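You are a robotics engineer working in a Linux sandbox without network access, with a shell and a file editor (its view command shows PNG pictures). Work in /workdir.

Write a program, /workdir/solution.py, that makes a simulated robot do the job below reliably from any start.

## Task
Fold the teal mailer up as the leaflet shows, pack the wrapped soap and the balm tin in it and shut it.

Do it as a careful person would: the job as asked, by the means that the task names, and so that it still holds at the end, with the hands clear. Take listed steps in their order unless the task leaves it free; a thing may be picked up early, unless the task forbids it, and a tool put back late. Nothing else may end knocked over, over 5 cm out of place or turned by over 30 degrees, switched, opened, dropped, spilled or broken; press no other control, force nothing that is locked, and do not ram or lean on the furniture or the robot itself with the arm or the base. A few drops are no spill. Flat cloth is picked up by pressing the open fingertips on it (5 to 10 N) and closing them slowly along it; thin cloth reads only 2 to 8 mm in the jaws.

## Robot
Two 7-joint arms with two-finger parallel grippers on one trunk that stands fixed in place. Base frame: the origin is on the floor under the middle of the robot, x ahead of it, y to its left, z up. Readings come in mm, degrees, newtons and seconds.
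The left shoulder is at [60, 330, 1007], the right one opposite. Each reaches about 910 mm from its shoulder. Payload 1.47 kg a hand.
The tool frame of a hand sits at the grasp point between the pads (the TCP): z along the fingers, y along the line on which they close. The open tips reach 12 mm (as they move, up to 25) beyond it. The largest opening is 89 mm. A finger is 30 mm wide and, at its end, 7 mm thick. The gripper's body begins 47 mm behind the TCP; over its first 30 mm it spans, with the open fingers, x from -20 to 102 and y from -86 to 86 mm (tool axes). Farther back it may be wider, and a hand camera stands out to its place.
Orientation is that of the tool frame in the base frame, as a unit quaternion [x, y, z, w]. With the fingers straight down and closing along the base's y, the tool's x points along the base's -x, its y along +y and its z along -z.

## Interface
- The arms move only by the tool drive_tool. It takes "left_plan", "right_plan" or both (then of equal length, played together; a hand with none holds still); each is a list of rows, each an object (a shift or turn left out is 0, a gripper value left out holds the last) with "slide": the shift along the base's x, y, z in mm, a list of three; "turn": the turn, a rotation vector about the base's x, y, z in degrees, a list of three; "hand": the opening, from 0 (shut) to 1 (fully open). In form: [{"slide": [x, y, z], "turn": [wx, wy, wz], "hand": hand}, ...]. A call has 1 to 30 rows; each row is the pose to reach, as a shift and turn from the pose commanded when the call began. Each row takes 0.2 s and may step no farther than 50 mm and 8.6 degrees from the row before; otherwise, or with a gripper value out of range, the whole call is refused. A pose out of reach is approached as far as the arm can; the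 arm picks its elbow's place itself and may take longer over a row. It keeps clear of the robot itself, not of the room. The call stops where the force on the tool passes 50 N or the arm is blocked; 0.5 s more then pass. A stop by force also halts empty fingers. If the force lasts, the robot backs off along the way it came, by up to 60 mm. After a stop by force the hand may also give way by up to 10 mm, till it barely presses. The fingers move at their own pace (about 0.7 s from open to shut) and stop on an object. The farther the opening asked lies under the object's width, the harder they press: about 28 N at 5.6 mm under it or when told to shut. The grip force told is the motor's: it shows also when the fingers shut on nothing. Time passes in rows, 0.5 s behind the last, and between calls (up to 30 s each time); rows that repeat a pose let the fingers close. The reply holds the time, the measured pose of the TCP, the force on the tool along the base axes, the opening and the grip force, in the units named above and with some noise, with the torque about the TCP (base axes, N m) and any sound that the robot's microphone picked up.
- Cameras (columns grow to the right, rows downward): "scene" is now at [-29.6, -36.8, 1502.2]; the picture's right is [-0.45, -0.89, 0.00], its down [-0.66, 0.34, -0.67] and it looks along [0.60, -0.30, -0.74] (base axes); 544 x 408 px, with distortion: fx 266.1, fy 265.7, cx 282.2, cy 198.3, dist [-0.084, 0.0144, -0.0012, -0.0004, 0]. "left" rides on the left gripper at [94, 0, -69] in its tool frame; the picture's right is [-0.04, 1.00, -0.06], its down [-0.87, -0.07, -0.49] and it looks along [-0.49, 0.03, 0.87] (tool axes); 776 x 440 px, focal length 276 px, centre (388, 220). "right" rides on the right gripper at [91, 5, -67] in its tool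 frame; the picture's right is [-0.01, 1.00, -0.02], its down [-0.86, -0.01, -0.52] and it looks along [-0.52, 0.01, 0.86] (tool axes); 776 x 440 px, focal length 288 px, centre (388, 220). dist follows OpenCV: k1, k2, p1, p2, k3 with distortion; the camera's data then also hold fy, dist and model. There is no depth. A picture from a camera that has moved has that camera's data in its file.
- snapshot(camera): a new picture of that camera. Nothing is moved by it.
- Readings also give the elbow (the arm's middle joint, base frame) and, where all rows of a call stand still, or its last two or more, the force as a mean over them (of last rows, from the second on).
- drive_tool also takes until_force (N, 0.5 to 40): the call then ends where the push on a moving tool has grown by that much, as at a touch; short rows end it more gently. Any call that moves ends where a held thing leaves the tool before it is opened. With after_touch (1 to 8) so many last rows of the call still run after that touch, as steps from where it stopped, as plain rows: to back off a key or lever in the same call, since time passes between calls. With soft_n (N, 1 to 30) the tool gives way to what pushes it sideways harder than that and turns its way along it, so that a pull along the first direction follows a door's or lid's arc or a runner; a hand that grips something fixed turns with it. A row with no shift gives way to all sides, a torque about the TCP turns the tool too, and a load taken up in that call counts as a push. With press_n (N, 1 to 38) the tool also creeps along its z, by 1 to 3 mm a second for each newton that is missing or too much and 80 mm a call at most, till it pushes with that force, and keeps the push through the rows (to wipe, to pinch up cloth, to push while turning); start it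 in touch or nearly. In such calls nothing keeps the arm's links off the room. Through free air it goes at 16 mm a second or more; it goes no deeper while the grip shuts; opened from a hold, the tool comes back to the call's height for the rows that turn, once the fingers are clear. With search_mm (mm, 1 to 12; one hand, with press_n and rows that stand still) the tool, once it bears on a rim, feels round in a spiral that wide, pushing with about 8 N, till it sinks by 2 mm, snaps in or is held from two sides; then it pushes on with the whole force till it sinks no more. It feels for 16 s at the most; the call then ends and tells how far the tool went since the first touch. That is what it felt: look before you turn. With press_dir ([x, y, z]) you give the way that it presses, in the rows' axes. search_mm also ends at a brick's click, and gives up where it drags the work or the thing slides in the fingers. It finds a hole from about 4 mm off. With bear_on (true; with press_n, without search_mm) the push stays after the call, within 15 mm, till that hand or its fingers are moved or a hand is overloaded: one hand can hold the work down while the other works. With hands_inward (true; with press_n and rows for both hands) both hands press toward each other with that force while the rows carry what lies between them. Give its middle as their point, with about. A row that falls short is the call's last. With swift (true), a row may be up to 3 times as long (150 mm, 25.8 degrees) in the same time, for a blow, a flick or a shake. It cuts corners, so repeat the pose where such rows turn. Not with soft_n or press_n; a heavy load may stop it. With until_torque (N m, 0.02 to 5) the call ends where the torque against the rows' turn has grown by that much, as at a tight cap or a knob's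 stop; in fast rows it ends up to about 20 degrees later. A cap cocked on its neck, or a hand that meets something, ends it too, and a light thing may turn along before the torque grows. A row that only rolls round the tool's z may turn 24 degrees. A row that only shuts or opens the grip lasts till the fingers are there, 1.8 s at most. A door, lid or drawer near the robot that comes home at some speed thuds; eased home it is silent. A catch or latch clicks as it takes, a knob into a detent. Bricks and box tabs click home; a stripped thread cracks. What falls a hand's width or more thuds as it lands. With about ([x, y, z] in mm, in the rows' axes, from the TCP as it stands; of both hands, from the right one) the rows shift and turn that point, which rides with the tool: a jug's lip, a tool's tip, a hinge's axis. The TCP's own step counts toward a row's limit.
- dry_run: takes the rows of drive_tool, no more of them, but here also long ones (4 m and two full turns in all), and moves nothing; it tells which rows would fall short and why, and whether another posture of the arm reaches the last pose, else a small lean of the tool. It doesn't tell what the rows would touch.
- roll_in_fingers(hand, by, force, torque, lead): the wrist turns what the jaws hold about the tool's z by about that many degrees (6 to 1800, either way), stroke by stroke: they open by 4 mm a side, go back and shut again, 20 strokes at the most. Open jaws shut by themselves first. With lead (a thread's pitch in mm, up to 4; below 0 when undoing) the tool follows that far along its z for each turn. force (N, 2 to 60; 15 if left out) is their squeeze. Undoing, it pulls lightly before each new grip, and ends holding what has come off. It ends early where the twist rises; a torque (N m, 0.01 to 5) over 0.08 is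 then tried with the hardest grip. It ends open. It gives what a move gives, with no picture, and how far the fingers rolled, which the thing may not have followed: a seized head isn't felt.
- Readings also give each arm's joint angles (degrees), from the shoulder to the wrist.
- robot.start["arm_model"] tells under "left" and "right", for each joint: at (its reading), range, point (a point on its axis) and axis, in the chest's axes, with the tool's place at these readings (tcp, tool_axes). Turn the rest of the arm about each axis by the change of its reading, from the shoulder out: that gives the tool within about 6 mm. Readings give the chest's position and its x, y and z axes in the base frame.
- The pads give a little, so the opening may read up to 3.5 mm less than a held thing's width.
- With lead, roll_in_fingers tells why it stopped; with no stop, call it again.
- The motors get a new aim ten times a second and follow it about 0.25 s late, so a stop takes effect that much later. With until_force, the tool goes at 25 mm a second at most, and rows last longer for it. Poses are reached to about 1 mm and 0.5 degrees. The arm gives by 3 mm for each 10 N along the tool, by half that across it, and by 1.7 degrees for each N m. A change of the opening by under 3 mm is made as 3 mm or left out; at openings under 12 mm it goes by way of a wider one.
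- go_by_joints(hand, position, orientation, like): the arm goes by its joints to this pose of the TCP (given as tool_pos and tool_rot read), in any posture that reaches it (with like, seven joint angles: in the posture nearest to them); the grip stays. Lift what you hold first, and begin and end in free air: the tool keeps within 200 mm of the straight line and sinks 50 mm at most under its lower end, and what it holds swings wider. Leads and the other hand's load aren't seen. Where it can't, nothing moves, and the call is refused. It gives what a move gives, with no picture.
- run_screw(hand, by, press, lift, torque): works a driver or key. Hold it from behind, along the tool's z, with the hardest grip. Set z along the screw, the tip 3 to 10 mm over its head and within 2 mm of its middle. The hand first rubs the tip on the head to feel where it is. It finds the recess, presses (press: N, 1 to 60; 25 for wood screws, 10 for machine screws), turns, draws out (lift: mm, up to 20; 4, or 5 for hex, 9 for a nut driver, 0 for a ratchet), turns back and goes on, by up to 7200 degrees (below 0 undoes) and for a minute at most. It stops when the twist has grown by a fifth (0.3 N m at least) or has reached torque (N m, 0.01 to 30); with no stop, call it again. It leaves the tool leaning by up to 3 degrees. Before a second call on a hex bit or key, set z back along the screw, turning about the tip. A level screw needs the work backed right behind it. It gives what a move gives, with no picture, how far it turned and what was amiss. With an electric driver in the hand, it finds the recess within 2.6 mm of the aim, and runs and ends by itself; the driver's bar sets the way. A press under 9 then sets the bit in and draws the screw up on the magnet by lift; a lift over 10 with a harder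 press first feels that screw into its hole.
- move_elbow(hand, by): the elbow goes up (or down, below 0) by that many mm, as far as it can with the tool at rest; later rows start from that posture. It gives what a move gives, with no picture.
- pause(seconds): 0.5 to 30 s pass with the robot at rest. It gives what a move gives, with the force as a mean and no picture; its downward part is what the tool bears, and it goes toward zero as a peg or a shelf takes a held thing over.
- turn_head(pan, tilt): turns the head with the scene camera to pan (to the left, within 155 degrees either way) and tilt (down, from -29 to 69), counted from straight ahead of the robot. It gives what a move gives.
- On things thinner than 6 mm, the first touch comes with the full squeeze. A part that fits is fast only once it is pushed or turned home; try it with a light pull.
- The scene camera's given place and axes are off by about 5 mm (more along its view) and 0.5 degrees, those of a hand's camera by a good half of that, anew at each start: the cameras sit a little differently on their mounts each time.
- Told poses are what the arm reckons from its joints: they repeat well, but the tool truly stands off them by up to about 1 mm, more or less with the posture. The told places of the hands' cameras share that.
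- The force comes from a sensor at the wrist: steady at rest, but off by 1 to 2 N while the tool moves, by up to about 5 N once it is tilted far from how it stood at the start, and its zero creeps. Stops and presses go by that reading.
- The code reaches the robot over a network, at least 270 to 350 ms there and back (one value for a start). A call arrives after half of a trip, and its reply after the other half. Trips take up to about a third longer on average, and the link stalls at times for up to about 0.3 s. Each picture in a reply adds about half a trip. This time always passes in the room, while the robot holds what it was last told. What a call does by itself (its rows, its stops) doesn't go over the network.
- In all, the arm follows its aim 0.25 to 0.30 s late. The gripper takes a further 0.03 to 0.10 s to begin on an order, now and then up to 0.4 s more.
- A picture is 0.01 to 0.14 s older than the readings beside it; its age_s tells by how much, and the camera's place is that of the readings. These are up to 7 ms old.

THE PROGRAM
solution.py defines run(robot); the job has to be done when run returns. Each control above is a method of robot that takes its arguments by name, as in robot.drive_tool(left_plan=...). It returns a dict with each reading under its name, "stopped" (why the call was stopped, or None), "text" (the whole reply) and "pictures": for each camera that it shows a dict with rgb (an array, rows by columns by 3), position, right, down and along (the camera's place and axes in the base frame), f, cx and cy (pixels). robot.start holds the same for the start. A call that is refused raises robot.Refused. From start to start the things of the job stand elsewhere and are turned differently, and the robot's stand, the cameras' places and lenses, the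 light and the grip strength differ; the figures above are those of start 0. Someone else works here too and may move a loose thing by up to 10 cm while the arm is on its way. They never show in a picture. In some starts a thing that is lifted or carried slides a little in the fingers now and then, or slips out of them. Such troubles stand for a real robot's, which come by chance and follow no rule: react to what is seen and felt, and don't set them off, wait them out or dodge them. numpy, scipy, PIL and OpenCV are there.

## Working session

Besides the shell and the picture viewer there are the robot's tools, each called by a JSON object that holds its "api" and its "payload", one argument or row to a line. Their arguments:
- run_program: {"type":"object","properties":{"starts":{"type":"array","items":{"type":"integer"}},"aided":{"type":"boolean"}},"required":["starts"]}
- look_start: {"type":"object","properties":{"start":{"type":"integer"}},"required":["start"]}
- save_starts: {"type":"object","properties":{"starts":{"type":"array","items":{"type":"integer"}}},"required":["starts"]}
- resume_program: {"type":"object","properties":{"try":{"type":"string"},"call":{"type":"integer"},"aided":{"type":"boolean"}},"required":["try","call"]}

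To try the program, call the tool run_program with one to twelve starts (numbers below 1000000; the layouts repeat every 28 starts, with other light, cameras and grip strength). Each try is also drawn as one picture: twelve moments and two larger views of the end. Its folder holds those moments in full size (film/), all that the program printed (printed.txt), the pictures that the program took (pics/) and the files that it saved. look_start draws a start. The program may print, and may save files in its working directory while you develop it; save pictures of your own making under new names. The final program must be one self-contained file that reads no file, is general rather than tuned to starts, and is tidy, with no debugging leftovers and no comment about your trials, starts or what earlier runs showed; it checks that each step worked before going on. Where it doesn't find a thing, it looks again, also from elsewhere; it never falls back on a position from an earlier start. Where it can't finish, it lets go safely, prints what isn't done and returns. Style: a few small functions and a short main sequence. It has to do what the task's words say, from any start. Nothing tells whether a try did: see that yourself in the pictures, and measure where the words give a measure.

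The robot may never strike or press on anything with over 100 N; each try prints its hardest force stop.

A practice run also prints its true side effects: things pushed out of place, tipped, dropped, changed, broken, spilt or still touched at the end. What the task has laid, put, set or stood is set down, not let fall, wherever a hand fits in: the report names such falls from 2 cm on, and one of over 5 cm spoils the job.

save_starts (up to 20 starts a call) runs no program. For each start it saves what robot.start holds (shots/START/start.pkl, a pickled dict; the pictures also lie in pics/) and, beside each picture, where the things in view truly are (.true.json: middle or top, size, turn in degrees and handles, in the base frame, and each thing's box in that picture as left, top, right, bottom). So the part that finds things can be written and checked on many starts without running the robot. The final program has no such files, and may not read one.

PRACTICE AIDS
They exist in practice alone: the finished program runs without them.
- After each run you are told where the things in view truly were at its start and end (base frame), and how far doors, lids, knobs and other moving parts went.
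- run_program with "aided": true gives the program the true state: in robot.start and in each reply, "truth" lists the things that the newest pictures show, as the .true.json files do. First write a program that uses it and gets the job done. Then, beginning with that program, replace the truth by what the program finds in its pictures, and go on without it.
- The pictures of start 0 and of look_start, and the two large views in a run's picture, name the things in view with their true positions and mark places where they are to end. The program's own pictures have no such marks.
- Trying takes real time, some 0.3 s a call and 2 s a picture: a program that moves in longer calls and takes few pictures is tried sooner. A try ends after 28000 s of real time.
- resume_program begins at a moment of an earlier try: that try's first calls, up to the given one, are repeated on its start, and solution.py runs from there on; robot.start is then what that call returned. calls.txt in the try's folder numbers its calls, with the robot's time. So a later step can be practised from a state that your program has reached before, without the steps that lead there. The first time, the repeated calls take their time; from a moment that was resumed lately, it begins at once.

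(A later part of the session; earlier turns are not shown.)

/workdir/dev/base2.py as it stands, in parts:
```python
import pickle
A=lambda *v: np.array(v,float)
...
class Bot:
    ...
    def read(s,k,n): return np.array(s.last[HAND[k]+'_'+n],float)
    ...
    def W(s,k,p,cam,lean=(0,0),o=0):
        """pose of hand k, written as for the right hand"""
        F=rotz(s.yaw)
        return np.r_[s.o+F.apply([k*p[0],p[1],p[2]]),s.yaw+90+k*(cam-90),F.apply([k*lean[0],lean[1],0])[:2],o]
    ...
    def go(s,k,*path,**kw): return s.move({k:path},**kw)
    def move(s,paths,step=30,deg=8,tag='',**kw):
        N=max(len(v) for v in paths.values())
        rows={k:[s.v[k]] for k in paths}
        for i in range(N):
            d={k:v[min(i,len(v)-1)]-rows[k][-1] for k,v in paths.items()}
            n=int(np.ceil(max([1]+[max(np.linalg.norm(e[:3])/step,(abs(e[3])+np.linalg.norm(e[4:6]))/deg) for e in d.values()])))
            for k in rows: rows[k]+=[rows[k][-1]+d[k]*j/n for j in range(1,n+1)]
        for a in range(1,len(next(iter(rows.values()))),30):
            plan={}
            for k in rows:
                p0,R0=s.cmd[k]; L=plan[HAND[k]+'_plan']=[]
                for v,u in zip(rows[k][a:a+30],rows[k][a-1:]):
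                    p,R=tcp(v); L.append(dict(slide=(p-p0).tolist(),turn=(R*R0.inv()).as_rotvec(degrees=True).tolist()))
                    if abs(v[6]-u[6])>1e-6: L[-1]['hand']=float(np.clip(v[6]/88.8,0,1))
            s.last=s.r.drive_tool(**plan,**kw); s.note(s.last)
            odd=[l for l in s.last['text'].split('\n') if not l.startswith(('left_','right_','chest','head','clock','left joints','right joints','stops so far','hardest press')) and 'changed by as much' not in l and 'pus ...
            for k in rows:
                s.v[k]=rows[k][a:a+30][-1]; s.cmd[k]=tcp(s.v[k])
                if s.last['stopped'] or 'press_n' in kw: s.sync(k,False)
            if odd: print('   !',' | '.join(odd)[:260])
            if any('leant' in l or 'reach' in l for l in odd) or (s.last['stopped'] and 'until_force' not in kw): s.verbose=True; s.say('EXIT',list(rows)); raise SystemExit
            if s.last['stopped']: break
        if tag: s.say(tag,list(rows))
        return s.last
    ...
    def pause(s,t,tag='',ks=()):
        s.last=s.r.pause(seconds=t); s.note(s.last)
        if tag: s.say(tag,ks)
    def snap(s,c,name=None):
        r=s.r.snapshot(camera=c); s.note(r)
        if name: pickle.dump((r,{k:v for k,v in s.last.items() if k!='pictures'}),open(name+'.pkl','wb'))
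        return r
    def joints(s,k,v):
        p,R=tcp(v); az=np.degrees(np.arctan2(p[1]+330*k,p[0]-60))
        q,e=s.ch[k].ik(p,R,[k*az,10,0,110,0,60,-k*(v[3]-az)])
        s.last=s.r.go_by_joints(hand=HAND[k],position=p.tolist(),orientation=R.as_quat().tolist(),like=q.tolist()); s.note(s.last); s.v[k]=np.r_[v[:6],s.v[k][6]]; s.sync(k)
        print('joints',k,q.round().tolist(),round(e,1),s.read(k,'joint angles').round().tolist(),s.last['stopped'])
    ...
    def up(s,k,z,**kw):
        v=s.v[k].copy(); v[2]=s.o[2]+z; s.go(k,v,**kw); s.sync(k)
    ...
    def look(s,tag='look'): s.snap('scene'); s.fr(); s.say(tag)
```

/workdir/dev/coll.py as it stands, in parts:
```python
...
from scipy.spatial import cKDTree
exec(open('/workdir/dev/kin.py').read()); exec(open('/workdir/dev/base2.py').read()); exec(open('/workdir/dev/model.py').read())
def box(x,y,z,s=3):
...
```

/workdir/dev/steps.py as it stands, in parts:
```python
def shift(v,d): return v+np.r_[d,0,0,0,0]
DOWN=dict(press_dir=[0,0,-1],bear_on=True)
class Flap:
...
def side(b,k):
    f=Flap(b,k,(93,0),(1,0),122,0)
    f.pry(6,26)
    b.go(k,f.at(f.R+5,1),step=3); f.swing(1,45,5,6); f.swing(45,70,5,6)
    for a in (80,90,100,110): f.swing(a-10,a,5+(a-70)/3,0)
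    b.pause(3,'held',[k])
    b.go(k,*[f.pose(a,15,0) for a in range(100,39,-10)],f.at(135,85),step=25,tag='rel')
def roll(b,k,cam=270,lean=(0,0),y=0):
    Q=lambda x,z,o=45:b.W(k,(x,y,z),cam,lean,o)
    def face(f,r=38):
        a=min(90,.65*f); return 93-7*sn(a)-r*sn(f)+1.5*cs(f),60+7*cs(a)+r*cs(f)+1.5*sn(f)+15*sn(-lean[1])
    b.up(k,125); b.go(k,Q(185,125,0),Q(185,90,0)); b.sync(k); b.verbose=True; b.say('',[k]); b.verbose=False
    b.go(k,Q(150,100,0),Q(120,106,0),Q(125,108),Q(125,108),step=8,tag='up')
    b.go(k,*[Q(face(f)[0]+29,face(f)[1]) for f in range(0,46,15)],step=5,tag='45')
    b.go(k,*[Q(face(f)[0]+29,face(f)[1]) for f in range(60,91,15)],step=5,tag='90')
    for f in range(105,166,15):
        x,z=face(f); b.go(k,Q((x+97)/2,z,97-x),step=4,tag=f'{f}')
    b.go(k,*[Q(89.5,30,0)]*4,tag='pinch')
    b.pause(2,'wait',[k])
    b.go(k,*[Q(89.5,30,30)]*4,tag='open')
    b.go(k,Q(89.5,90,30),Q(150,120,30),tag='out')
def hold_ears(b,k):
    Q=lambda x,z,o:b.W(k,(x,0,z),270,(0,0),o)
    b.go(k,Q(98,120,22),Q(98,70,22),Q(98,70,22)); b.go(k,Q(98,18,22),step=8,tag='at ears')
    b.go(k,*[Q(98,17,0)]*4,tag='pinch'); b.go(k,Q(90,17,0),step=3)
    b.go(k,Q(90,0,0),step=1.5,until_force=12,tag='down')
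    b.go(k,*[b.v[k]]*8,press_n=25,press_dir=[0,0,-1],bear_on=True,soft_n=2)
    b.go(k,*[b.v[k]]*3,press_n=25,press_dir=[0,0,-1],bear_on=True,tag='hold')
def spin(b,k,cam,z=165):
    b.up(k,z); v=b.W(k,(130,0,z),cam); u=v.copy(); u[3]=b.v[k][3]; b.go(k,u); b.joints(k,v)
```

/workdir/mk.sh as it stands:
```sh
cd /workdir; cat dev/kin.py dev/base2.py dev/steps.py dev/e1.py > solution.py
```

{"api": "resume_program", "payload": {
  "try": "042_start16",
  "call": 180,
  "aided": true
}}

```text
start 16: the program ran to its end; ended at 436 s after 9 calls; force stops 0; side effects: gift box left front ear is still touched; gift box lid is still touched; gift box left dust is still touched; gift box left back ear is still touched; gift box right inner is still touched; picture: runs/043_start16/film.png
truly, at the start (base frame, mm): teal mailer middle [493.0, -183.0, 734.0], turned -96.0 degrees; wrapped soap middle [441.0, -495.0, 742.0], turned 11.0 degrees; teal mailer inside top [497.0, -184.0, 736.0], turned -96.0 degrees; balm tin middle [528.0, -449.0, 742.0], turned -9.0 degrees; teal mailer left front ear middle [422.0, -60.0, 734.0], turned to -0.0 degrees (shut 90.0, open 0.0); teal mailer left outer wall middle [507.0, -61.0, 734.0], turned to -0.0 degrees (shut 90.0, open 0.0); teal mailer left wall top middle [510.0, -28.0, 734.0], turned to 0.0 degrees (shut 90.0, open 0.0); teal mailer left inner wall middle [514.0, 4.0, 734.0], turned to 0.0 degrees (shut 90.0, open 0.0); teal mailer front wall middle [408.0, -174.0, 734.0], turned to 0.0 degrees (shut 90.0, open 0.0); teal mailer left back ear middle [590.0, -78.0, 734.0], turned to 0.0 degrees (shut 90.0, open 0.0); teal mailer back wall middle [579.0, -193.0, 734.0], turned to -0.0 degrees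 (shut 90.0, open 0.0); scrap tin middle [518.0, 116.0, 746.0], turned -140.0 degrees; teal mailer right inner wall middle [473.0, -370.0, 734.0], turned to 0.0 degrees (shut 90.0, open 0.0); teal mailer right front ear middle [396.0, -288.0, 734.0], turned to -0.0 degrees (shut 90.0, open 0.0); teal mailer left lid wing middle [675.0, -99.0, 734.0], turned to 0.0 degrees (shut 90.0, open 0.0); teal mailer right outer wall middle [480.0, -305.0, 734.0], turned to -0.0 degrees (shut 90.0, open 0.0)
truly, at the end (base frame, mm): teal mailer middle [485.0, -171.0, 734.0], turned -111.0 degrees; wrapped soap middle [441.0, -495.0, 742.0], turned 11.0 degrees; teal mailer inside top [489.0, -173.0, 736.0], turned -111.0 degrees; balm tin middle [528.0, -449.0, 742.0], turned -9.0 degrees; teal mailer right wall top middle [452.0, -255.0, 794.0], turned to 70.8 degrees (shut 90.0, open 0.0); teal mailer right inner wall middle [463.0, -228.0, 782.0], turned to 47.0 degrees (shut 90.0, open 0.0); teal mailer left back ear middle [547.0, -99.0, 762.0], turned to 90.6 degrees (shut 90.0, open 0.0); teal mailer left front ear middle [489.0, -76.0, 762.0], turned to 90.3 degrees (shut 90.0, open 0.0); teal mailer right outer wall middle [451.0, -258.0, 764.0], turned to 89.7 degrees (shut 90.0, open 0.0); teal mailer left outer wall middle [530.0, -57.0, 735.0], turned to 0.9 degrees (shut 90.0, open 0.0); teal mailer right front ear middle [424.0, -244.0, 762.0], turned to 89.5 degrees (shut 90.0, open 0.0); teal mailer left wall top middle [542.0, -26.0, 735.0], turned to -0.0 degrees (shut 90.0, open 0.0); teal mailer right lid wing middle [499.0, -288.0, 849.0], turned to 1.4 degrees (shut 90.0, open 0.0); teal mailer front wall middle [433.0, -151.0, 764.0], turned to 91.5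 degrees (shut 90.0, open 0.0); teal mailer left inner wall middle [554.0, 4.0, 736.0], turned to 0.0 degrees (shut 90.0, open 0.0); teal mailer back wall middle [538.0, -192.0, 764.0], turned to 90.3 degrees (shut 90.0, open 0.0)
truly, parts that move: teal mailer left front ear turns from 90 (shut) to 0 (open) degrees: -0 at the start, -0 to 92.1 on the way, 90.3 at the end; teal mailer left outer wall turns from 90 (shut) to 0 (open) degrees: -0 at the start, -0 to 1.3 on the way, 0.9 at the end; teal mailer left wall top turns from 90 (shut) to 0 (open) degrees: 0 at the start, 0 to 0 on the way, -0 at the end; teal mailer left inner wall turns from 90 (shut) to 0 (open) degrees: 0 at the start, 0 to 0 on the way, 0 at the end; teal mailer front wall turns from 90 (shut) to 0 (open) degrees: 0 at the start, 0 to 92.4 on the way, 91.5 at the end; teal mailer left back ear turns from 90 (shut) to 0 (open) degrees: 0 at the start, 0 to 92 on the way, 90.6 at the end; teal mailer back wall turns from 90 (shut) to 0 (open) degrees: -0 at the start, -0 to 90.3 on the way, 90.3 at the end; teal mailer right inner wall turns from 90 (shut) to 0 (open) degrees: 0 at the start, 0 to 47.1 on the way, 47 at the end
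417.1 look bw=90 fw=92 lbe=90 lfe=90 riw=1 rlw=1 rwt=11 tf=1 M[483,-172,734] -112 t0
joints 1 [9.0, -12.0, -2.0, 141.0, -0.0, 52.0, -151.0] 0.0 [9.0, -12.0, -2.0, 140.0, -1.0, 52.0, -151.0] None
422.8  r[184.8,0.1,89.1] F[0.6,0.6,-0.5] o0 q[6,-10,-8,150,-2,40,-159] bw=90 fw=92 lbe=90 lfe=90 riw=1 rlw=1 row=47 rwt=11 M[483,-172,734] -112 t0
425.9 up r[123.5,0.9,110.6] F[0.8,0.1,3.2] o45 bw=90 fw=92 lbe=90 lfe=90 riw=11 rlw=1 row=73 rwt=25 M[483,-172,734] -112 t0
428.7 45 r[92.4,0.7,95.1] F[2.2,0.5,0.8] o45 lbe=90 lfe=90 rbe=90 rfe=90 riw=10 rlw=1 row=90 rwt=34 M[483,-172,734] -112 t0
431.3 90 r[80.8,4.5,70.5] F[12.4,2.4,8.8] o45 lbe=90 lfe=90 low=1 rbe=90 rfe=90 riw=12 rlw=1 row=90 rwt=71 M[485,-171,736] -111 t1
433.3 105 r[70.8,0.3,58.9] F[-0.4,-3.4,10.2] o49 lbe=90 lfe=90 rbe=90 rfe=90 riw=19 rlw=1 row=89 rwt=74 M[485,-171,734] -111 t0
   ! stopped in row 3 (right hand): the held thing left the tool; the commanded pose is now the measured one
435.4 EXIT r[74.3,0.8,46.3] F[1.0,0.5,2.0] o44 q[13,5,0,142,0,32,-146] fw=92 lbe=91 lfe=90 rbe=90 rfe=90 riw=47 rlw=1 row=90 rwt=71 M[485,-171,734] -111 t0
```

```bash
cd /workdir
python3 - <<'E'
s=open('/workdir/dev/base2.py').read()
s=s.replace("import pickle","import pickle,re")
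s=s.replace("""        for a in range(1,len(next(iter(rows.values()))),30):
""","""        a=1
        while a<len(next(iter(rows.values()))):
""")
s=s.replace("""            if any('leant' in l""","""            if 'left the tool' in (s.last['stopped'] or ''):
                a+=int(re.search(r'in row (\\d+)',s.last['text']).group(1))-1; continue
            a+=30
            if any('leant' in l""")
open('/workdir/dev/base2.py','w').write(s)
E
cat > dev/e1.py <<'E'
def run(robot):
    b=Bot(robot); b.look(); b.v[-1][6]=0; k=-1
    b.go(k,*[b.v[k]]*8,press_n=1,press_dir=[0,0,-1],soft_n=1,tag='released')
    b.go(k,shift(b.v[k],(0,0,3)),step=1,tag='lifted'); b.look()
    b.joints(1,b.W(1,(120,0,150),270))
    roll(b,1); b.snap('right'); b.look()
E
sh mk.sh
```

```text
(no output)
```

{"api": "resume_program", "payload": {
  "try": "042_start16",
  "call": 180,
  "aided": true
}}

```text
start 16: the program ran to its end; ended at 452 s after 21 calls; force stops 0; side effects: gift box left front ear is still touched; gift box left back ear is still touched; picture: runs/044_start16/film.png
truly, at the start (base frame, mm): teal mailer middle [493.0, -183.0, 734.0], turned -96.0 degrees; wrapped soap middle [441.0, -495.0, 742.0], turned 11.0 degrees; teal mailer inside top [497.0, -184.0, 736.0], turned -96.0 degrees; balm tin middle [528.0, -449.0, 742.0], turned -9.0 degrees; teal mailer left front ear middle [422.0, -60.0, 734.0], turned to -0.0 degrees (shut 90.0, open 0.0); teal mailer left outer wall middle [507.0, -61.0, 734.0], turned to -0.0 degrees (shut 90.0, open 0.0); teal mailer left wall top middle [510.0, -28.0, 734.0], turned to 0.0 degrees (shut 90.0, open 0.0); teal mailer left inner wall middle [514.0, 4.0, 734.0], turned to 0.0 degrees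 (shut 90.0, open 0.0); teal mailer front wall middle [408.0, -174.0, 734.0], turned to 0.0 degrees (shut 90.0, open 0.0); teal mailer left back ear middle [590.0, -78.0, 734.0], turned to 0.0 degrees (shut 90.0, open 0.0); teal mailer back wall middle [579.0, -193.0, 734.0], turned to -0.0 degrees (shut 90.0, open 0.0); scrap tin middle [518.0, 116.0, 746.0], turned -140.0 degrees; teal mailer right inner wall middle [473.0, -370.0, 734.0], turned to 0.0 degrees (shut 90.0, open 0.0); teal mailer right front ear middle [396.0, -288.0, 734.0], turned to -0.0 degrees (shut 90.0, open 0.0); teal mailer left lid wing middle [675.0, -99.0, 734.0], turned to 0.0 degrees (shut 90.0, open 0.0); teal mailer right outer wall middle [480.0, -305.0, 734.0], turned to -0.0 degrees (shut 90.0, open 0.0)
truly, at the end (base frame, mm): teal mailer middle [479.0, -167.0, 735.0], turned -112.0 degrees; wrapped soap middle [441.0, -495.0, 742.0], turned 11.0 degrees; teal mailer inside top [483.0, -168.0, 737.0], turned -112.0 degrees; balm tin middle [528.0, -449.0, 742.0], turned -9.0 degrees; teal mailer left back ear middle [543.0, -96.0, 765.0], turned to 89.6 degrees (shut 90.0, open 0.0); teal mailer left front ear middle [485.0, -72.0, 764.0], turned to 89.6 degrees (shut 90.0, open 0.0); teal mailer left outer wall middle [526.0, -53.0, 736.0], turned to 0.1 degrees (shut 90.0, open 0.0); teal mailer left wall top middle [538.0, -22.0, 737.0], turned to -0.0 degrees (shut 90.0, open 0.0); teal mailer right lid wing middle [492.0, -285.0, 849.0], turned to 1.3 degrees (shut 90.0, open 0.0); teal mailer right inner wall middle [440.0, -263.0, 803.0], turned to 40.1 degrees (shut 90.0, open 0.0); teal mailer right wall top middle [430.0, -286.0, 784.0], turned to 54.1 degrees (shut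 90.0, open 0.0); teal mailer left inner wall middle [551.0, 7.0, 737.0], turned to 0.0 degrees (shut 90.0, open 0.0); teal mailer left lid wing middle [572.0, -94.0, 851.0], turned to -0.9 degrees (shut 90.0, open 0.0); teal mailer back wall middle [532.0, -189.0, 765.0], turned to 88.3 degrees (shut 90.0, open 0.0); teal mailer front wall middle [427.0, -145.0, 764.0], turned to 91.0 degrees (shut 90.0, open 0.0); teal mailer right outer wall middle [437.0, -270.0, 758.0], turned to 52.0 degrees (shut 90.0, open 0.0)
truly, parts that move: teal mailer left front ear turns from 90 (shut) to 0 (open) degrees: -0 at the start, -0 to 90.7 on the way, 89.6 at the end; teal mailer left outer wall turns from 90 (shut) to 0 (open) degrees: -0 at the start, -0.4 to 0.1 on the way, 0.1 at the end; teal mailer left wall top turns from 90 (shut) to 0 (open) degrees: 0 at the start, 0 to 0 on the way, -0 at the end; teal mailer left inner wall turns from 90 (shut) to 0 (open) degrees: 0 at the start, 0 to 0 on the way, 0 at the end; teal mailer front wall turns from 90 (shut) to 0 (open) degrees: 0 at the start, 0 to 92.4 on the way, 91 at the end; teal mailer left back ear turns from 90 (shut) to 0 (open) degrees: 0 at the start, 0 to 90.8 on the way, 89.6 at the end; teal mailer back wall turns from 90 (shut) to 0 (open) degrees: -0 at the start, -0 to 89.8 on the way, 88.3 at the end; teal mailer right inner wall turns from 90 (shut) to 0 (open) degrees: 0 at the start, 0 to 74.3 on the way, 40.1 at the end
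417.1 look bw=90 fw=92 lbe=90 lfe=90 riw=1 rlw=1 rwt=11 tf=1 M[483,-172,734] -112 t0
420.2 released l[94.3,-3.5,4.5] F[-0.6,0.4,1.4] o3 bw=90 fw=92 lbe=90 lfe=90 riw=1 rlw=1 rwt=11 M[479,-166,734] -112 t0
421.6 lifted l[94.4,-4.0,7.1] F[-0.4,0.5,0.1] o3 bw=90 fw=92 lbe=90 lfe=90 riw=1 rlw=1 rwt=11 M[480,-166,737] -112 t0
421.6 look bw=90 fw=92 lbe=90 lfe=90 riw=1 rlw=1 rwt=11 M[479,-166,737] -112 t0
joints 1 [10.0, -13.0, -2.0, 141.0, -0.0, 52.0, -150.0] 0.0 [11.0, -13.0, -2.0, 141.0, -1.0, 52.0, -149.0] None
427.1  r[184.9,0.3,89.6] F[-0.1,0.4,-0.5] o0 q[7,-12,-9,151,-2,41,-158] bw=90 fw=92 lbe=90 lfe=90 riw=1 rlw=1 row=47 rwt=11 M[479,-166,736] -112 t0
430.1 up r[123.8,0.2,109.8] F[0.7,-0.2,2.8] o45 bw=90 fw=92 lbe=90 lfe=90 riw=10 rlw=1 row=75 rwt=23 M[479,-165,736] -112 t1
432.9 45 r[92.0,1.0,97.2] F[2.3,0.3,4.7] o45 lbe=90 lfe=90 rbe=89 rfe=89 riw=13 rlw=1 row=85 rwt=37 M[480,-165,735] -112 t0
435.6 90 r[77.3,0.2,66.3] F[1.3,0.5,2.3] o45 lbe=91 lfe=91 l=2 rbe=90 rfe=90 riw=16 rlw=1 row=90 rwt=67 M[480,-166,735] -112 t1
437.0 105 r[73.0,-0.2,55.8] F[0.9,0.8,2.2] o49 lbe=91 lfe=91 l=2 rbe=90 rfe=90 riw=26 rlw=1 row=90 rwt=70 M[480,-166,735] -112 t1
438.5 120 r[73.9,-0.0,46.3] F[1.7,0.0,3.7] o45 bw=89 fw=91 lbe=90 lfe=90 rbe=90 rfe=90 riw=42 rlw=1 row=90 rwt=72 M[480,-166,735] -112 t1
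439.9 135 r[77.1,-0.2,34.8] F[0.4,-0.4,1.3] o39 bw=88 fw=91 lbe=90 lfe=90 rbe=90 rfe=90 riw=39 rlw=1 row=90 rwt=90 M[480,-166,735] -112 t1
441.1 150 r[80.5,0.5,29.6] F[-0.5,0.4,2.2] o31 bw=88 fw=91 lbe=90 lfe=90 rbe=90 rfe=90 riw=43 rlw=1 row=90 rwt=99 M[480,-166,735] -112 t1
442.9 165 r[85.2,-0.2,24.4] F[-1.9,0.9,-0.5] o22 fw=91 lbe=89 lfe=89 rbe=90 rfe=90 riw=60 rlw=1 row=90 rwt=99 M[479,-167,735] -112 t1
444.5 pinch r[88.3,-0.8,28.8] F[-2.2,0.5,-1.2] o20 lbe=89 lfe=89 rbe=89 rfe=90 riw=72 rlw=1 row=89 rwt=91 M[478,-169,738] -112 t1
447.3 wait r[88.4,-0.8,28.8] F[-2.3,0.7,-0.7] o19 lbe=89 lfe=89 rbe=89 rfe=90 riw=74 rlw=1 row=89 rwt=90 M[478,-169,738] -112 t1
449.1 open r[89.1,0.1,30.6] F[-0.8,-0.1,-0.4] o30 lbe=89 lfe=89 rbe=89 rfe=89 riw=65 rlw=1 row=88 rwt=88 M[479,-168,735] -112 t1
451.0 out r[149.6,-0.4,119.7] F[0.7,0.1,-0.3] o30 bw=88 fw=91 lbe=90 lfe=90 riw=40 rlw=1 row=52 rwt=54 M[479,-167,735] -112 t0
451.0 look bw=88 fw=91 lbe=90 lfe=90 riw=40 rlw=1 row=52 rwt=54 M[479,-167,735] -112 t1
```

```bash
cd /workdir && tail -12 runs/044_start16/calls.txt; cat > dev/e1.py <<'E'
def run(robot):
    b=Bot(robot); b.look(); b.v[-1][6]=0; k=1
    Q=lambda x,z,o=45:b.W(k,(x,0,z),270,(0,0),o)
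    b.snap('right'); b.snap('left')
    b.go(k,*[Q(83,28,32)]*3,tag='open')
    b.go(k,Q(82,9,32),step=3,tag='low')
    b.go(k,*[Q(83,9,0)]*4,tag='pinch'); print(b.last['text'])
    b.snap('right')
    b.go(k,Q(87,9,0),step=1,tag='pull')
    b.go(k,Q(91,9,0),step=1,tag='pull')
    b.go(k,Q(91,14,0),step=1,tag='lift')
    b.pause(2,'wait',[k]); b.snap('right')
E
sh mk.sh
```

```text
190 435.6 s drive_tool
191 437.0 s drive_tool
192 438.5 s drive_tool
193 439.9 s drive_tool
194 441.1 s drive_tool
195 442.9 s drive_tool
196 444.5 s drive_tool
197 447.3 s pause
198 449.1 s drive_tool
199 451.0 s drive_tool
200 451.3 s snapshot
201 451.7 s snapshot
```

{"api": "resume_program", "payload": {
  "try": "044_start16",
  "call": 197,
  "aided": true
}}

```text
start 16: the program ran to its end; ended at 463 s after 12 calls; force stops 0; side effects: gift box left front ear is still touched; gift box left back ear is still touched; gift box right side is still touched; gift box right inner is still touched; picture: runs/045_start16/film.png
truly, at the start (base frame, mm): teal mailer middle [493.0, -183.0, 734.0], turned -96.0 degrees; wrapped soap middle [441.0, -495.0, 742.0], turned 11.0 degrees; teal mailer inside top [497.0, -184.0, 736.0], turned -96.0 degrees; balm tin middle [528.0, -449.0, 742.0], turned -9.0 degrees; teal mailer left front ear middle [422.0, -60.0, 734.0], turned to -0.0 degrees (shut 90.0, open 0.0); teal mailer left outer wall middle [507.0, -61.0, 734.0], turned to -0.0 degrees (shut 90.0, open 0.0); teal mailer left wall top middle [510.0, -28.0, 734.0], turned to 0.0 degrees (shut 90.0, open 0.0); teal mailer left inner wall middle [514.0, 4.0, 734.0], turned to 0.0 degrees (shut 90.0, open 0.0); teal mailer front wall middle [408.0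, -174.0, 734.0], turned to 0.0 degrees (shut 90.0, open 0.0); teal mailer left back ear middle [590.0, -78.0, 734.0], turned to 0.0 degrees (shut 90.0, open 0.0); teal mailer back wall middle [579.0, -193.0, 734.0], turned to -0.0 degrees (shut 90.0, open 0.0); scrap tin middle [518.0, 116.0, 746.0], turned -140.0 degrees; teal mailer right inner wall middle [473.0, -370.0, 734.0], turned to 0.0 degrees (shut 90.0, open 0.0); teal mailer right front ear middle [396.0, -288.0, 734.0], turned to -0.0 degrees (shut 90.0, open 0.0); teal mailer left lid wing middle [675.0, -99.0, 734.0], turned to 0.0 degrees (shut 90.0, open 0.0); teal mailer right outer wall middle [480.0, -305.0, 734.0], turned to -0.0 degrees (shut 90.0, open 0.0)
truly, at the end (base frame, mm): teal mailer middle [478.0, -170.0, 737.0], turned -112.0 degrees; wrapped soap middle [441.0, -495.0, 742.0], turned 11.0 degrees; teal mailer inside top [482.0, -171.0, 738.0], turned -112.0 degrees; balm tin middle [528.0, -449.0, 742.0], turned -9.0 degrees; teal mailer right inner wall middle [446.0, -250.0, 769.0], turned to 107.9 degrees (shut 90.0, open 0.0); teal mailer right outer wall middle [443.0, -256.0, 767.0], turned to 89.9 degrees (shut 90.0, open 0.0); teal mailer right wall top middle [445.0, -253.0, 797.0], turned to 72.3 degrees (shut 90.0, open 0.0); teal mailer left back ear middle [542.0, -98.0, 766.0], turned to 88.4 degrees (shut 90.0, open 0.0); teal mailer left front ear middle [483.0, -74.0, 764.0], turned to 88.3 degrees (shut 90.0, open 0.0); teal mailer right front ear middle [415.0, -242.0, 765.0], turned to 89.5 degrees (shut 90.0, open 0.0); teal mailer left outer wall middle [524.0, -56.0, 736.0], turned to 0.1 degrees (shut 90.0, open 0.0); teal mailer left wall top middle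 [537.0, -25.0, 736.0], turned to -0.0 degrees (shut 90.0, open 0.0); teal mailer left inner wall middle [549.0, 5.0, 736.0], turned to 0.0 degrees (shut 90.0, open 0.0); teal mailer front wall middle [426.0, -149.0, 766.0], turned to 90.5 degrees (shut 90.0, open 0.0); teal mailer back wall middle [532.0, -191.0, 767.0], turned to 87.7 degrees (shut 90.0, open 0.0); teal mailer lid middle [533.0, -191.0, 851.0], turned to 2.7 degrees (shut 90.0, open 0.0)
truly, parts that move: teal mailer left front ear turns from 90 (shut) to 0 (open) degrees: -0 at the start, -0 to 90.8 on the way, 88.3 at the end; teal mailer left outer wall turns from 90 (shut) to 0 (open) degrees: -0 at the start, -0.4 to 0.1 on the way, 0.1 at the end; teal mailer left wall top turns from 90 (shut) to 0 (open) degrees: 0 at the start, 0 to 0 on the way, -0 at the end; teal mailer left inner wall turns from 90 (shut) to 0 (open) degrees: 0 at the start, 0 to 0 on the way, 0 at the end; teal mailer front wall turns from 90 (shut) to 0 (open) degrees: 0 at the start, 0 to 92.4 on the way, 90.5 at the end; teal mailer left back ear turns from 90 (shut) to 0 (open) degrees: 0 at the start, 0 to 90.9 on the way, 88.4 at the end; teal mailer back wall turns from 90 (shut) to 0 (open) degrees: -0 at the start, -0 to 89.8 on the way, 87.7 at the end; teal mailer right inner wall turns from 90 (shut) to 0 (open) degrees: 0 at the start, 0 to 107.9 on the way, 107.9 at the end
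447.3 look lbe=89 lfe=89 rbe=89 rfe=90 riw=74 rlw=1 row=89 rwt=89 M[478,-169,738] -112 t1
450.1 open r[83.9,0.8,28.7] F[0.1,0.6,0.9] o32 bw=88 fw=91 lbe=89 lfe=89 l=2 rfe=89 riw=64 row=88 rwt=88 M[480,-167,735] -112 t1
452.3 low r[82.5,0.4,9.3] F[0.0,0.2,0.0] o32 bw=88 fw=91 lbe=90 lfe=90 l=2 rfe=90 riw=66 row=89 rwt=95 M[480,-167,735] -112 t1
453.9 pinch r[85.0,1.0,10.5] F[2.7,0.5,3.0] o9 bw=88 fw=91 lbe=91 lfe=91 l=3 rfe=90 riw=108 row=90 rwt=72 M[481,-164,735] -112 t0
clock: 453.9
left_tool_pos: [515.4, -82.4, 764.8]
left_tool_rot: [0.194, 0.981, 0.004, 0.004]
left_ft_force: [0.7, 2.6, 0.1]
left_mean force: [0.77, 2.04, 0.22]
left_torque: [0.02, -0.09, 0.01]
left_opening: 3.1
left_grip_force: 25.5
left_joint angles: [10.5, 51.4, 41.7, 89.2, -40.2, 55.0, -137.0]
left_elbow: [303.0, 249.9, 1158.9]
right_tool_pos: [447.0, -248.1, 770.3]
right_tool_rot: [0.191, 0.982, -0.002, 0.001]
right_ft_force: [-0.5, -2.7, 3.0]
right_mean force: [-0.37, -2.79, 3.56]
right_torque: [0.14, -0.06, -0.08]
right_opening: 9.1
right_grip_force: 28.3
right_joint angles: [13.0, 8.8, -1.0, 144.6, -0.3, 26.6, -145.6]
right_elbow: [153.9, -309.0, 1289.1]
right joints allow a turn about the tool's z of: [360.0, -30.0]
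chest position: [0.1, 0.0, 1007.0]
chest axes: [[1.0, 0.0, 0.0], [0.0, 1.0, 0.0], [0.0, 0.0, 1.0]]
head pan, tilt: [-34.1, 54.3]
456.2 pull r[87.5,1.1,10.6] F[-0.4,-0.4,3.3] o9 bw=88 fw=90 lbe=90 lfe=90 l=3 rfe=90 riw=108 row=90 rwt=72 M[480,-167,735] -112 t0
457.9 pull r[89.7,1.1,10.5] F[-3.0,0.4,2.2] o9 bw=88 fw=90 lbe=89 lfe=89 l=3 rfe=90 riw=108 row=90 rwt=73 M[479,-169,735] -112 t0
459.7 lift r[91.0,0.4,13.3] F[-2.8,1.1,-1.9] o9 bw=88 fw=90 lbe=88 lfe=88 l=3 rfe=90 riw=108 row=90 rwt=72 M[478,-170,737] -112 t0
462.5 wait r[91.0,0.6,13.5] F[-3.1,1.0,-1.8] o9 bw=88 fw=90 lbe=88 lfe=88 l=3 rfe=90 riw=108 row=90 rwt=72 M[478,-170,737] -112 t0
```

```bash
cd /workdir && tail -12 runs/045_start16/calls.txt; ls runs/045_start16/pics; python3 -c "
import cv2,glob,numpy as np
f=sorted(glob.glob('runs/045_start16/pics/*right.png')+glob.glob('runs/045_start16/pics/*left.png'))
im=[cv2.imread(x) for x in f]
cv2.imwrite('/tmp/a.png',np.vstack([np.hstack(im[:2]),np.hstack(im[2:4])]))"
```

```text
198 447.6 s snapshot
199 448.1 s snapshot
200 448.5 s snapshot
201 450.1 s drive_tool
202 452.3 s drive_tool
203 453.9 s drive_tool
204 454.2 s snapshot
205 456.2 s drive_tool
206 457.9 s drive_tool
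207 459.7 s drive_tool
208 462.5 s pause
209 462.8 s snapshot
256_scene.json
256_scene.png
257_right.json
257_right.png
258_left.json
258_left.png
262_right.json
262_right.png
267_right.json
267_right.png
```

View /tmp/a.png

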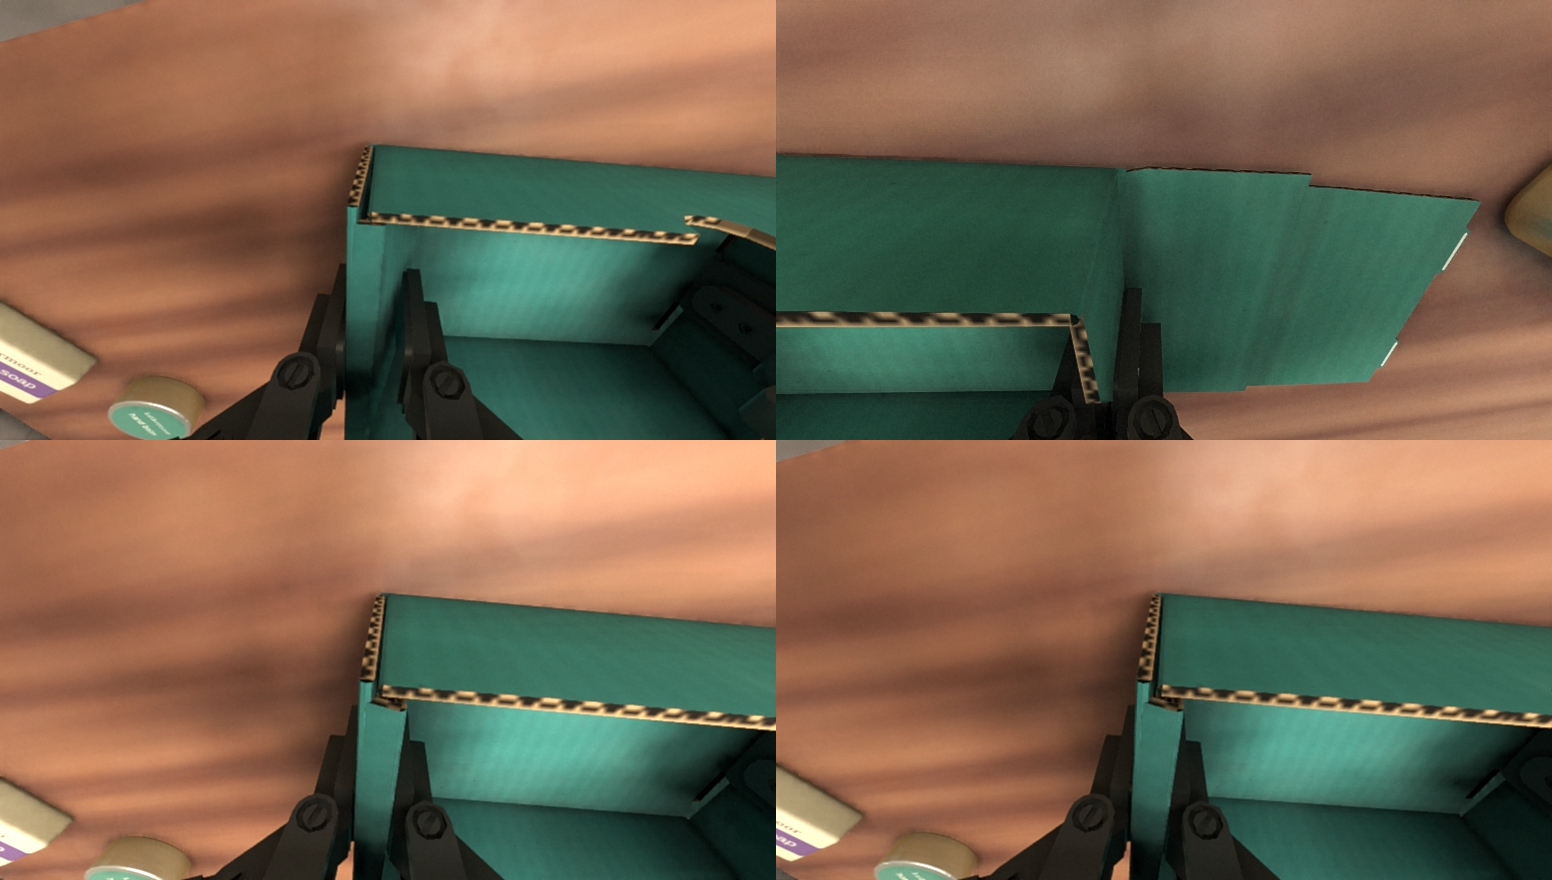

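```bash
cd /workdir && cat > dev/e1.py <<'E'
def run(robot):
    b=Bot(robot); b.look(); b.v[-1][6]=0; k=1; b.v[1][6]=0
    Q=lambda x,z,o=45:b.W(k,(x,0,z),270,(0,0),o)
    b.snap('right')
    for o in (12.5,16,20,30):
        b.go(k,*[Q(89.5,9,o)]*3,tag='open')
    b.go(k,Q(89.5,90,30),tag='up')
    b.go(-1,*[b.W(-1,(92,0,8),270,(0,0),22)]*4,b.W(-1,(92,0,110),270,(0,0),22)); b.snap('left'); b.snap('right'); b.look()
E
sh mk.sh
```

```text
(no output)
```

{"api": "resume_program", "payload": {
  "try": "045_start16",
  "call": 205,
  "aided": true
}}

```text
start 16: the program ran to its end; ended at 468 s after 11 calls; force stops 0; side effects: none; picture: runs/046_start16/film.png
truly, at the start (base frame, mm): teal mailer middle [493.0, -183.0, 734.0], turned -96.0 degrees; wrapped soap middle [441.0, -495.0, 742.0], turned 11.0 degrees; teal mailer inside top [497.0, -184.0, 736.0], turned -96.0 degrees; balm tin middle [528.0, -449.0, 742.0], turned -9.0 degrees; teal mailer left front ear middle [422.0, -60.0, 734.0], turned to -0.0 degrees (shut 90.0, open 0.0); teal mailer left outer wall middle [507.0, -61.0, 734.0], turned to -0.0 degrees (shut 90.0, open 0.0); teal mailer left wall top middle [510.0, -28.0, 734.0], turned to 0.0 degrees (shut 90.0, open 0.0); teal mailer left inner wall middle [514.0, 4.0, 734.0], turned to 0.0 degrees (shut 90.0, open 0.0); teal mailer front wall middle [408.0, -174.0, 734.0], turned to 0.0 degrees (shut 90.0, open 0.0); teal mailer left back ear middle [590.0, -78.0, 734.0], turned to 0.0 degrees (shut 90.0, open 0.0); teal mailer back wall middle [579.0, -193.0, 734.0], turned to -0.0 degrees (shut 90.0, open 0.0); scrap tin middle [518.0, 116.0, 746.0], turned -140.0 degrees; teal mailer right inner wall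 middle [473.0, -370.0, 734.0], turned to 0.0 degrees (shut 90.0, open 0.0); teal mailer right front ear middle [396.0, -288.0, 734.0], turned to -0.0 degrees (shut 90.0, open 0.0); teal mailer left lid wing middle [675.0, -99.0, 734.0], turned to 0.0 degrees (shut 90.0, open 0.0); teal mailer right outer wall middle [480.0, -305.0, 734.0], turned to -0.0 degrees (shut 90.0, open 0.0)
truly, at the end (base frame, mm): teal mailer middle [479.0, -166.0, 734.0], turned -112.0 degrees; wrapped soap middle [441.0, -495.0, 742.0], turned 11.0 degrees; teal mailer inside top [483.0, -168.0, 736.0], turned -112.0 degrees; balm tin middle [528.0, -449.0, 742.0], turned -9.0 degrees; teal mailer right wall top middle [445.0, -250.0, 794.0], turned to 77.8 degrees (shut 90.0, open 0.0); teal mailer right lid wing middle [502.0, -288.0, 849.0], turned to 0.9 degrees (shut 90.0, open 0.0); teal mailer left lid wing middle [581.0, -96.0, 848.0], turned to -0.9 degrees (shut 90.0, open 0.0); teal mailer right inner wall middle [446.0, -246.0, 766.0], turned to 101.3 degrees (shut 90.0, open 0.0); teal mailer right outer wall middle [444.0, -253.0, 764.0], turned to 89.6 degrees (shut 90.0, open 0.0); teal mailer right back ear middle [477.0, -263.0, 765.0], turned to 89.5 degrees (shut 90.0, open 0.0); teal mailer right front ear middle [416.0, -238.0, 762.0], turned to 89.5 degrees (shut 90.0, open 0.0); teal mailer left back ear middle [548.0, -92.0, 765.0], turned to 78.5 degrees (shut 90.0, open 0.0); teal mailer left front ear middle [486.0, -68.0, 762.0], turned to 82.2 degrees (shut 90.0, open 0.0); teal mailer lid middle [542.0, -192.0, 848.0], turned to 2.7 degrees (shut 90.0, open 0.0); teal mailer tuck flap middle [547.0, -194.0, 928.0], turned to 0.5 degrees (shut 90.0,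 open 0.0); teal mailer front wall middle [427.0, -145.0, 764.0], turned to 90.4 degrees (shut 90.0, open 0.0)
truly, parts that move: teal mailer left front ear turns from 90 (shut) to 0 (open) degrees: -0 at the start, -0 to 90.8 on the way, 82.2 at the end; teal mailer left outer wall turns from 90 (shut) to 0 (open) degrees: -0 at the start, -0 to 0.1 on the way, 0.1 at the end; teal mailer left wall top turns from 90 (shut) to 0 (open) degrees: 0 at the start, 0 to 0 on the way, -0 at the end; teal mailer left inner wall turns from 90 (shut) to 0 (open) degrees: 0 at the start, 0 to 0 on the way, 0 at the end; teal mailer front wall turns from 90 (shut) to 0 (open) degrees: 0 at the start, 0 to 91.1 on the way, 90.4 at the end; teal mailer left back ear turns from 90 (shut) to 0 (open) degrees: 0 at the start, 0 to 90.9 on the way, 78.5 at the end; teal mailer back wall turns from 90 (shut) to 0 (open) degrees: -0 at the start, -0 to 88.4 on the way, 83.2 at the end; teal mailer right inner wall turns from 90 (shut) to 0 (open) degrees: 0 at the start, 0 to 107.8 on the way, 101.3 at the end
456.2 look bw=88 fw=90 lbe=90 lfe=90 l=3 rfe=90 riw=108 row=90 rwt=72 M[480,-167,735] -112 t0
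458.6 open r[90.0,-0.9,7.8] F[0.6,0.4,-0.4] o12 bw=88 fw=90 lbe=90 lfe=90 l=3 rfe=90 riw=102 row=90 rwt=78 M[480,-167,735] -112 t0
460.0 open r[90.0,-0.9,7.7] F[0.5,0.3,-0.3] o16 bw=88 fw=90 lbe=90 lfe=90 l=3 rfe=90 riw=102 row=90 rwt=78 M[479,-167,735] -112 t0
461.5 open r[90.0,-0.9,7.7] F[0.5,0.4,-0.4] o20 bw=88 fw=90 lbe=90 lfe=90 l=3 rfe=90 riw=102 row=90 rwt=78 M[479,-166,735] -112 t0
463.1 open r[90.0,-0.8,7.0] F[0.4,0.6,-0.5] o30 bw=88 fw=90 lbe=90 lfe=90 l=3 rfe=90 riw=101 row=90 rwt=78 M[479,-166,735] -112 t0
464.5 up r[90.1,-1.0,88.3] F[0.6,0.3,-0.3] o30 bw=88 fw=90 lbe=90 lfe=90 l=3 rfe=90 riw=101 row=90 rwt=78 M[479,-166,735] -112 t0
467.0 look fw=90 lbe=78 lfe=82 l=3 rbe=90 rfe=90 riw=101 row=90 rwt=78 M[479,-166,734] -112 t0
```

```bash
cd /workdir && tail -8 runs/046_start16/calls.txt
python3 - <<'E'
s=open('/workdir/dev/steps.py').read()
a=s.index("    for f in range(105,166,15):"); e=s.index("def hold_ears")
s=s[:a]+"""    for f in range(105,151,15):
        x,z=face(f); b.go(k,Q((x+97)/2,z,97-x),step=4,tag=f'{f}')
    b.go(k,Q(82,9,31),step=3,tag='low')
    b.go(k,Q(84,9,24),Q(86,9,17),Q(88,9,10),*[Q(89,9,0)]*3,tag='pinch')
    b.go(k,*[Q(89.5,9,12.5)]*3,tag='ease')
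    b.go(k,*[Q(89.5,9,24)]*3,Q(89.5,75,24),tag='up')
def seat(b,k):
    Q=lambda x,z,o=0:b.W(k,(x,0,z),270,(0,0),o)
    b.go(k,*[Q(87,75)]*3,Q(87,69)); b.go(k,Q(87,55),step=1,until_force=3,tag='touch')
    b.go(k,*[b.v[k]]*6,press_n=8,**DOWN,tag='seat 8')
    b.go(k,*[b.v[k]]*6,press_n=16,press_dir=[0,0,-1],tag='seat 16')
    b.up(k,80)
def hold_wall(b,k):
    Q=lambda x,z,o=0:b.W(k,(x,0,z),270,(0,0),o)
    b.go(k,*[Q(89.5,80,30)]*3,Q(89.5,12,30),step=15); b.go(k,*[Q(89.5,12,0)]*4,tag='gripped')
"""+s[e:]
open('/workdir/dev/steps.py','w').write(s)
E
cat > dev/e1.py <<'E'
def run(robot):
    b=Bot(robot); b.look(); b.v[-1][6]=0; b.snap('right')
    seat(b,1); hold_wall(b,1)
    b.go(-1,*[b.W(-1,(92,0,8),270,(0,0),22)]*4,b.W(-1,(92,0,110),270,(0,0),22)); b.look()
    b.o[1]-=25; b.go(1,b.W(1,(89.5,0,12),270),step=5,tag='moved')
    spin(b,-1,0); b.look()
    side(b,-1); b.look()
    spin(b,-1,270); b.look(); b.snap('left')
    roll(b,-1); seat(b,-1); b.look()
E
sh mk.sh
```

```text
209 460.0 s drive_tool
210 461.5 s drive_tool
211 463.1 s drive_tool
212 464.5 s drive_tool
213 467.0 s drive_tool
214 467.2 s snapshot
215 467.7 s snapshot
216 468.2 s snapshot
```

{"api": "resume_program", "payload": {
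  "try": "046_start16",
  "call": 212,
  "aided": true
}}

```text
start 16: the program ran to its end; ended at 587 s after 58 calls; force stops 0; side effects: gift box flap is still touched; gift box right side is still touched; gift box right inner is still touched; picture: runs/047_start16/film.png
truly, at the start (base frame, mm): teal mailer middle [493.0, -183.0, 734.0], turned -96.0 degrees; wrapped soap middle [441.0, -495.0, 742.0], turned 11.0 degrees; teal mailer inside top [497.0, -184.0, 736.0], turned -96.0 degrees; balm tin middle [528.0, -449.0, 742.0], turned -9.0 degrees; teal mailer left front ear middle [422.0, -60.0, 734.0], turned to -0.0 degrees (shut 90.0, open 0.0); teal mailer left outer wall middle [507.0, -61.0, 734.0], turned to -0.0 degrees (shut 90.0, open 0.0); teal mailer left wall top middle [510.0, -28.0, 734.0], turned to 0.0 degrees (shut 90.0, open 0.0); teal mailer left inner wall middle [514.0, 4.0, 734.0], turned to 0.0 degrees (shut 90.0, open 0.0); teal mailer front wall middle [408.0, -174.0, 734.0], turned to 0.0 degrees (shut 90.0, open 0.0); teal mailer left back ear middle [590.0, -78.0, 734.0], turned to 0.0 degrees (shut 90.0, open 0.0); teal mailer back wall middle [579.0, -193.0, 734.0], turned to -0.0 degrees (shut 90.0, open 0.0); scrap tin middle [518.0, 116.0, 746.0], turned -140.0 degrees; teal mailer right inner wall middle [473.0, -370.0, 734.0], turned to 0.0 degrees (shut 90.0, open 0.0); teal mailer right front ear middle [396.0, -288.0, 734.0], turned to -0.0 degrees (shut 90.0, open 0.0); teal mailer left lid wing middle [675.0, -99.0, 734.0], turned to 0.0 degrees (shut 90.0, open 0.0); teal mailer right outer wall middle [480.0, -305.0, 734.0], turned to -0.0 degrees (shut 90.0, open 0.0)
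truly, at the end (base frame, mm): teal mailer middle [479.0, -189.0, 735.0], turned -112.0 degrees; wrapped soap middle [441.0, -495.0, 742.0], turned 11.0 degrees; teal mailer inside top [483.0, -190.0, 736.0], turned -112.0 degrees; balm tin middle [528.0, -449.0, 742.0], turned -9.0 degrees; teal mailer right inner wall middle [447.0, -269.0, 764.0], turned to 89.8 degrees (shut 90.0, open 0.0); teal mailer right outer wall middle [444.0, -276.0, 764.0], turned to 89.9 degrees (shut 90.0, open 0.0); teal mailer right wall top middle [446.0, -272.0, 794.0], turned to 90.7 degrees (shut 90.0, open 0.0); teal mailer right front ear middle [417.0, -261.0, 762.0], turned to 89.5 degrees (shut 90.0, open 0.0); teal mailer right back ear middle [475.0, -285.0, 763.0], turned to 89.5 degrees (shut 90.0, open 0.0); teal mailer left lid wing middle [571.0, -114.0, 849.0], turned to -0.8 degrees (shut 90.0, open 0.0); teal mailer left front ear middle [485.0, -90.0, 762.0], turned to 81.6 degrees (shut 90.0, open 0.0); teal mailer left back ear middle [545.0, -113.0, 763.0], turned to 78.1 degrees (shut 90.0, open 0.0); teal mailer right lid wing middle [494.0, -307.0, 849.0], turned to -0.3 degrees (shut 90.0, open 0.0); teal mailer left outer wall middle [525.0, -75.0, 735.0], turned to 0.3 degrees (shut 90.0, open 0.0); teal mailer lid middle [532.0, -210.0, 848.0], turned to 2.2 degrees (shut 90.0, open 0.0); teal mailer front wall middle [427.0, -168.0, 764.0], turned to 91.2 degrees (shut 90.0, open 0.0)
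truly, parts that move: teal mailer left front ear turns from 90 (shut) to 0 (open) degrees: -0 at the start, -0 to 90.6 on the way, 81.6 at the end; teal mailer left outer wall turns from 90 (shut) to 0 (open) degrees: -0 at the start, -0 to 13.1 on the way, 0.3 at the end; teal mailer left wall top turns from 90 (shut) to 0 (open) degrees: 0 at the start, -0.2 to 13.5 on the way, -0.1 at the end; teal mailer left inner wall turns from 90 (shut) to 0 (open) degrees: 0 at the start, -0.2 to 12.6 on the way, 0.1 at the end; teal mailer front wall turns from 90 (shut) to 0 (open) degrees: 0 at the start, 0 to 91.2 on the way, 91.2 at the end; teal mailer left back ear turns from 90 (shut) to 0 (open) degrees: 0 at the start, 0 to 90.6 on the way, 78.1 at the end; teal mailer back wall turns from 90 (shut) to 0 (open) degrees: -0 at the start, -0 to 88.6 on the way, 88.6 at the end; teal mailer right inner wall turns from 90 (shut) to 0 (open) degrees: 0 at the start, 0 to 107.7 on the way, 89.8 at the end
l[72.7,0.2,99.2] F[-0.0,0.4,0.2] o0 bw=88 fw=90 lbe=78 lfe=82 l=4 riw=90 row=90 rwt=91 tf=-1 M[479,-189,734] -112 t0
540.2 rel l[243.2,-0.6,83.9] F[-0.1,0.5,0.2] o0 bw=88 fw=90 l=4 riw=90 row=90 rwt=91 M[479,-189,734] -112 t0
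540.2 look bw=88 fw=90 l=4 riw=90 row=90 rwt=91 M[479,-189,734] -112 t0
joints -1 [39.0, 30.0, 2.0, 83.0, -1.0, 67.0, -161.0] 0.0 [39.0, 30.0, 2.0, 83.0, -1.0, 67.0, -161.0] None
550.0 look bw=88 fw=90 lbe=78 lfe=82 l=4 riw=90 row=90 rwt=91 tf=-1 M[479,-189,734] -112 t0
553.8  l[185.1,-0.1,89.4] F[-0.2,0.5,0.5] o0 q[34,32,2,94,-1,55,-166] bw=88 fw=90 lbe=78 rbe=90 riw=90 row=90 rwt=91 M[479,-189,734] -112 t0
556.9 up l[124.0,-0.1,108.0] F[-0.3,0.0,0.5] o45 bw=88 fw=90 lbe=78 lfe=82 l=4 rbe=90 riw=90 row=90 rwt=91 M[479,-189,734] -112 t0
559.8 45 l[92.9,0.3,94.0] F[0.8,0.3,0.9] o45 bw=88 fw=90 lbe=78 lfe=82 l=4 rbe=90 riw=90 row=90 rwt=91 M[479,-189,735] -112 t0
562.4 90 l[82.6,4.3,68.7] F[7.8,0.4,5.4] o45 bw=88 fw=90 lbe=78 lfe=82 l=4 rbe=90 riw=90 row=90 rwt=91 M[480,-192,737] -113 t1
563.8 105 l[81.5,8.8,63.7] F[13.3,0.4,12.4] o48 bw=88 fw=90 lbe=78 lfe=82 l=3 rbe=90 riw=90 row=90 rwt=91 M[480,-193,735] -113 t0
565.3 120 l[81.3,12.5,61.0] F[13.0,0.0,20.3] o45 bw=88 fw=90 lbe=78 lfe=82 l=3 rbe=90 riw=90 row=90 rwt=91 M[480,-194,734] -114 t0
566.7 135 l[81.4,15.3,58.6] F[11.6,0.2,27.3] o38 fw=90 lbe=78 lfe=82 l=3 rbe=90 riw=90 row=90 rwt=91 M[480,-194,734] -114 t0
568.1 150 l[81.0,1.1,28.9] F[0.2,0.1,0.4] o32 bw=88 fw=91 lbe=84 lfe=84 rbe=90 riw=90 row=90 rwt=91 M[479,-189,734] -112 t0
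570.3 low l[81.2,0.3,9.5] F[0.1,0.5,0.3] o32 bw=88 fw=91 lbe=84 lfe=84 rbe=90 riw=90 row=90 rwt=91 M[479,-189,734] -112 t0
572.4 pinch l[89.1,0.2,9.1] F[0.9,-0.1,0.3] o3 fw=91 lbe=91 lfe=91 rbe=90 riw=90 row=90 rwt=91 M[479,-189,734] -112 t0
574.0 ease l[89.1,0.2,8.7] F[-0.3,0.1,0.6] o13 fw=91 lbe=86 lfe=86 rbe=90 riw=90 row=90 rwt=91 M[479,-189,734] -112 t0
576.2 up l[88.8,-0.8,74.9] F[-0.6,-0.2,0.3] o24 bw=88 fw=91 lbe=78 lfe=82 l=2 rbe=90 riw=90 row=90 rwt=91 M[479,-189,734] -112 t0
581.5 touch l[86.9,0.3,55.2] F[-0.2,0.3,0.9] o0 bw=88 fw=91 lbe=78 lfe=82 rbe=90 riw=90 row=90 rwt=91 M[479,-189,734] -112 t0
583.6 seat 8 l[86.8,-0.3,36.2] F[-0.2,0.4,0.2] o0 bw=88 fw=91 lbe=78 lfe=82 rbe=90 riw=90 row=90 rwt=91 M[479,-189,734] -112 t0
585.6 seat 16 l[86.0,2.1,33.4] F[2.0,-4.4,14.0] o0 bw=89 fw=91 lbe=78 lfe=82 rbe=90 riw=90 row=90 rwt=91 M[480,-190,734] -112 t0
586.8 look bw=89 fw=91 lbe=78 lfe=82 l=2 rbe=90 riw=90 row=90 rwt=91 M[479,-189,735] -112 t0
```

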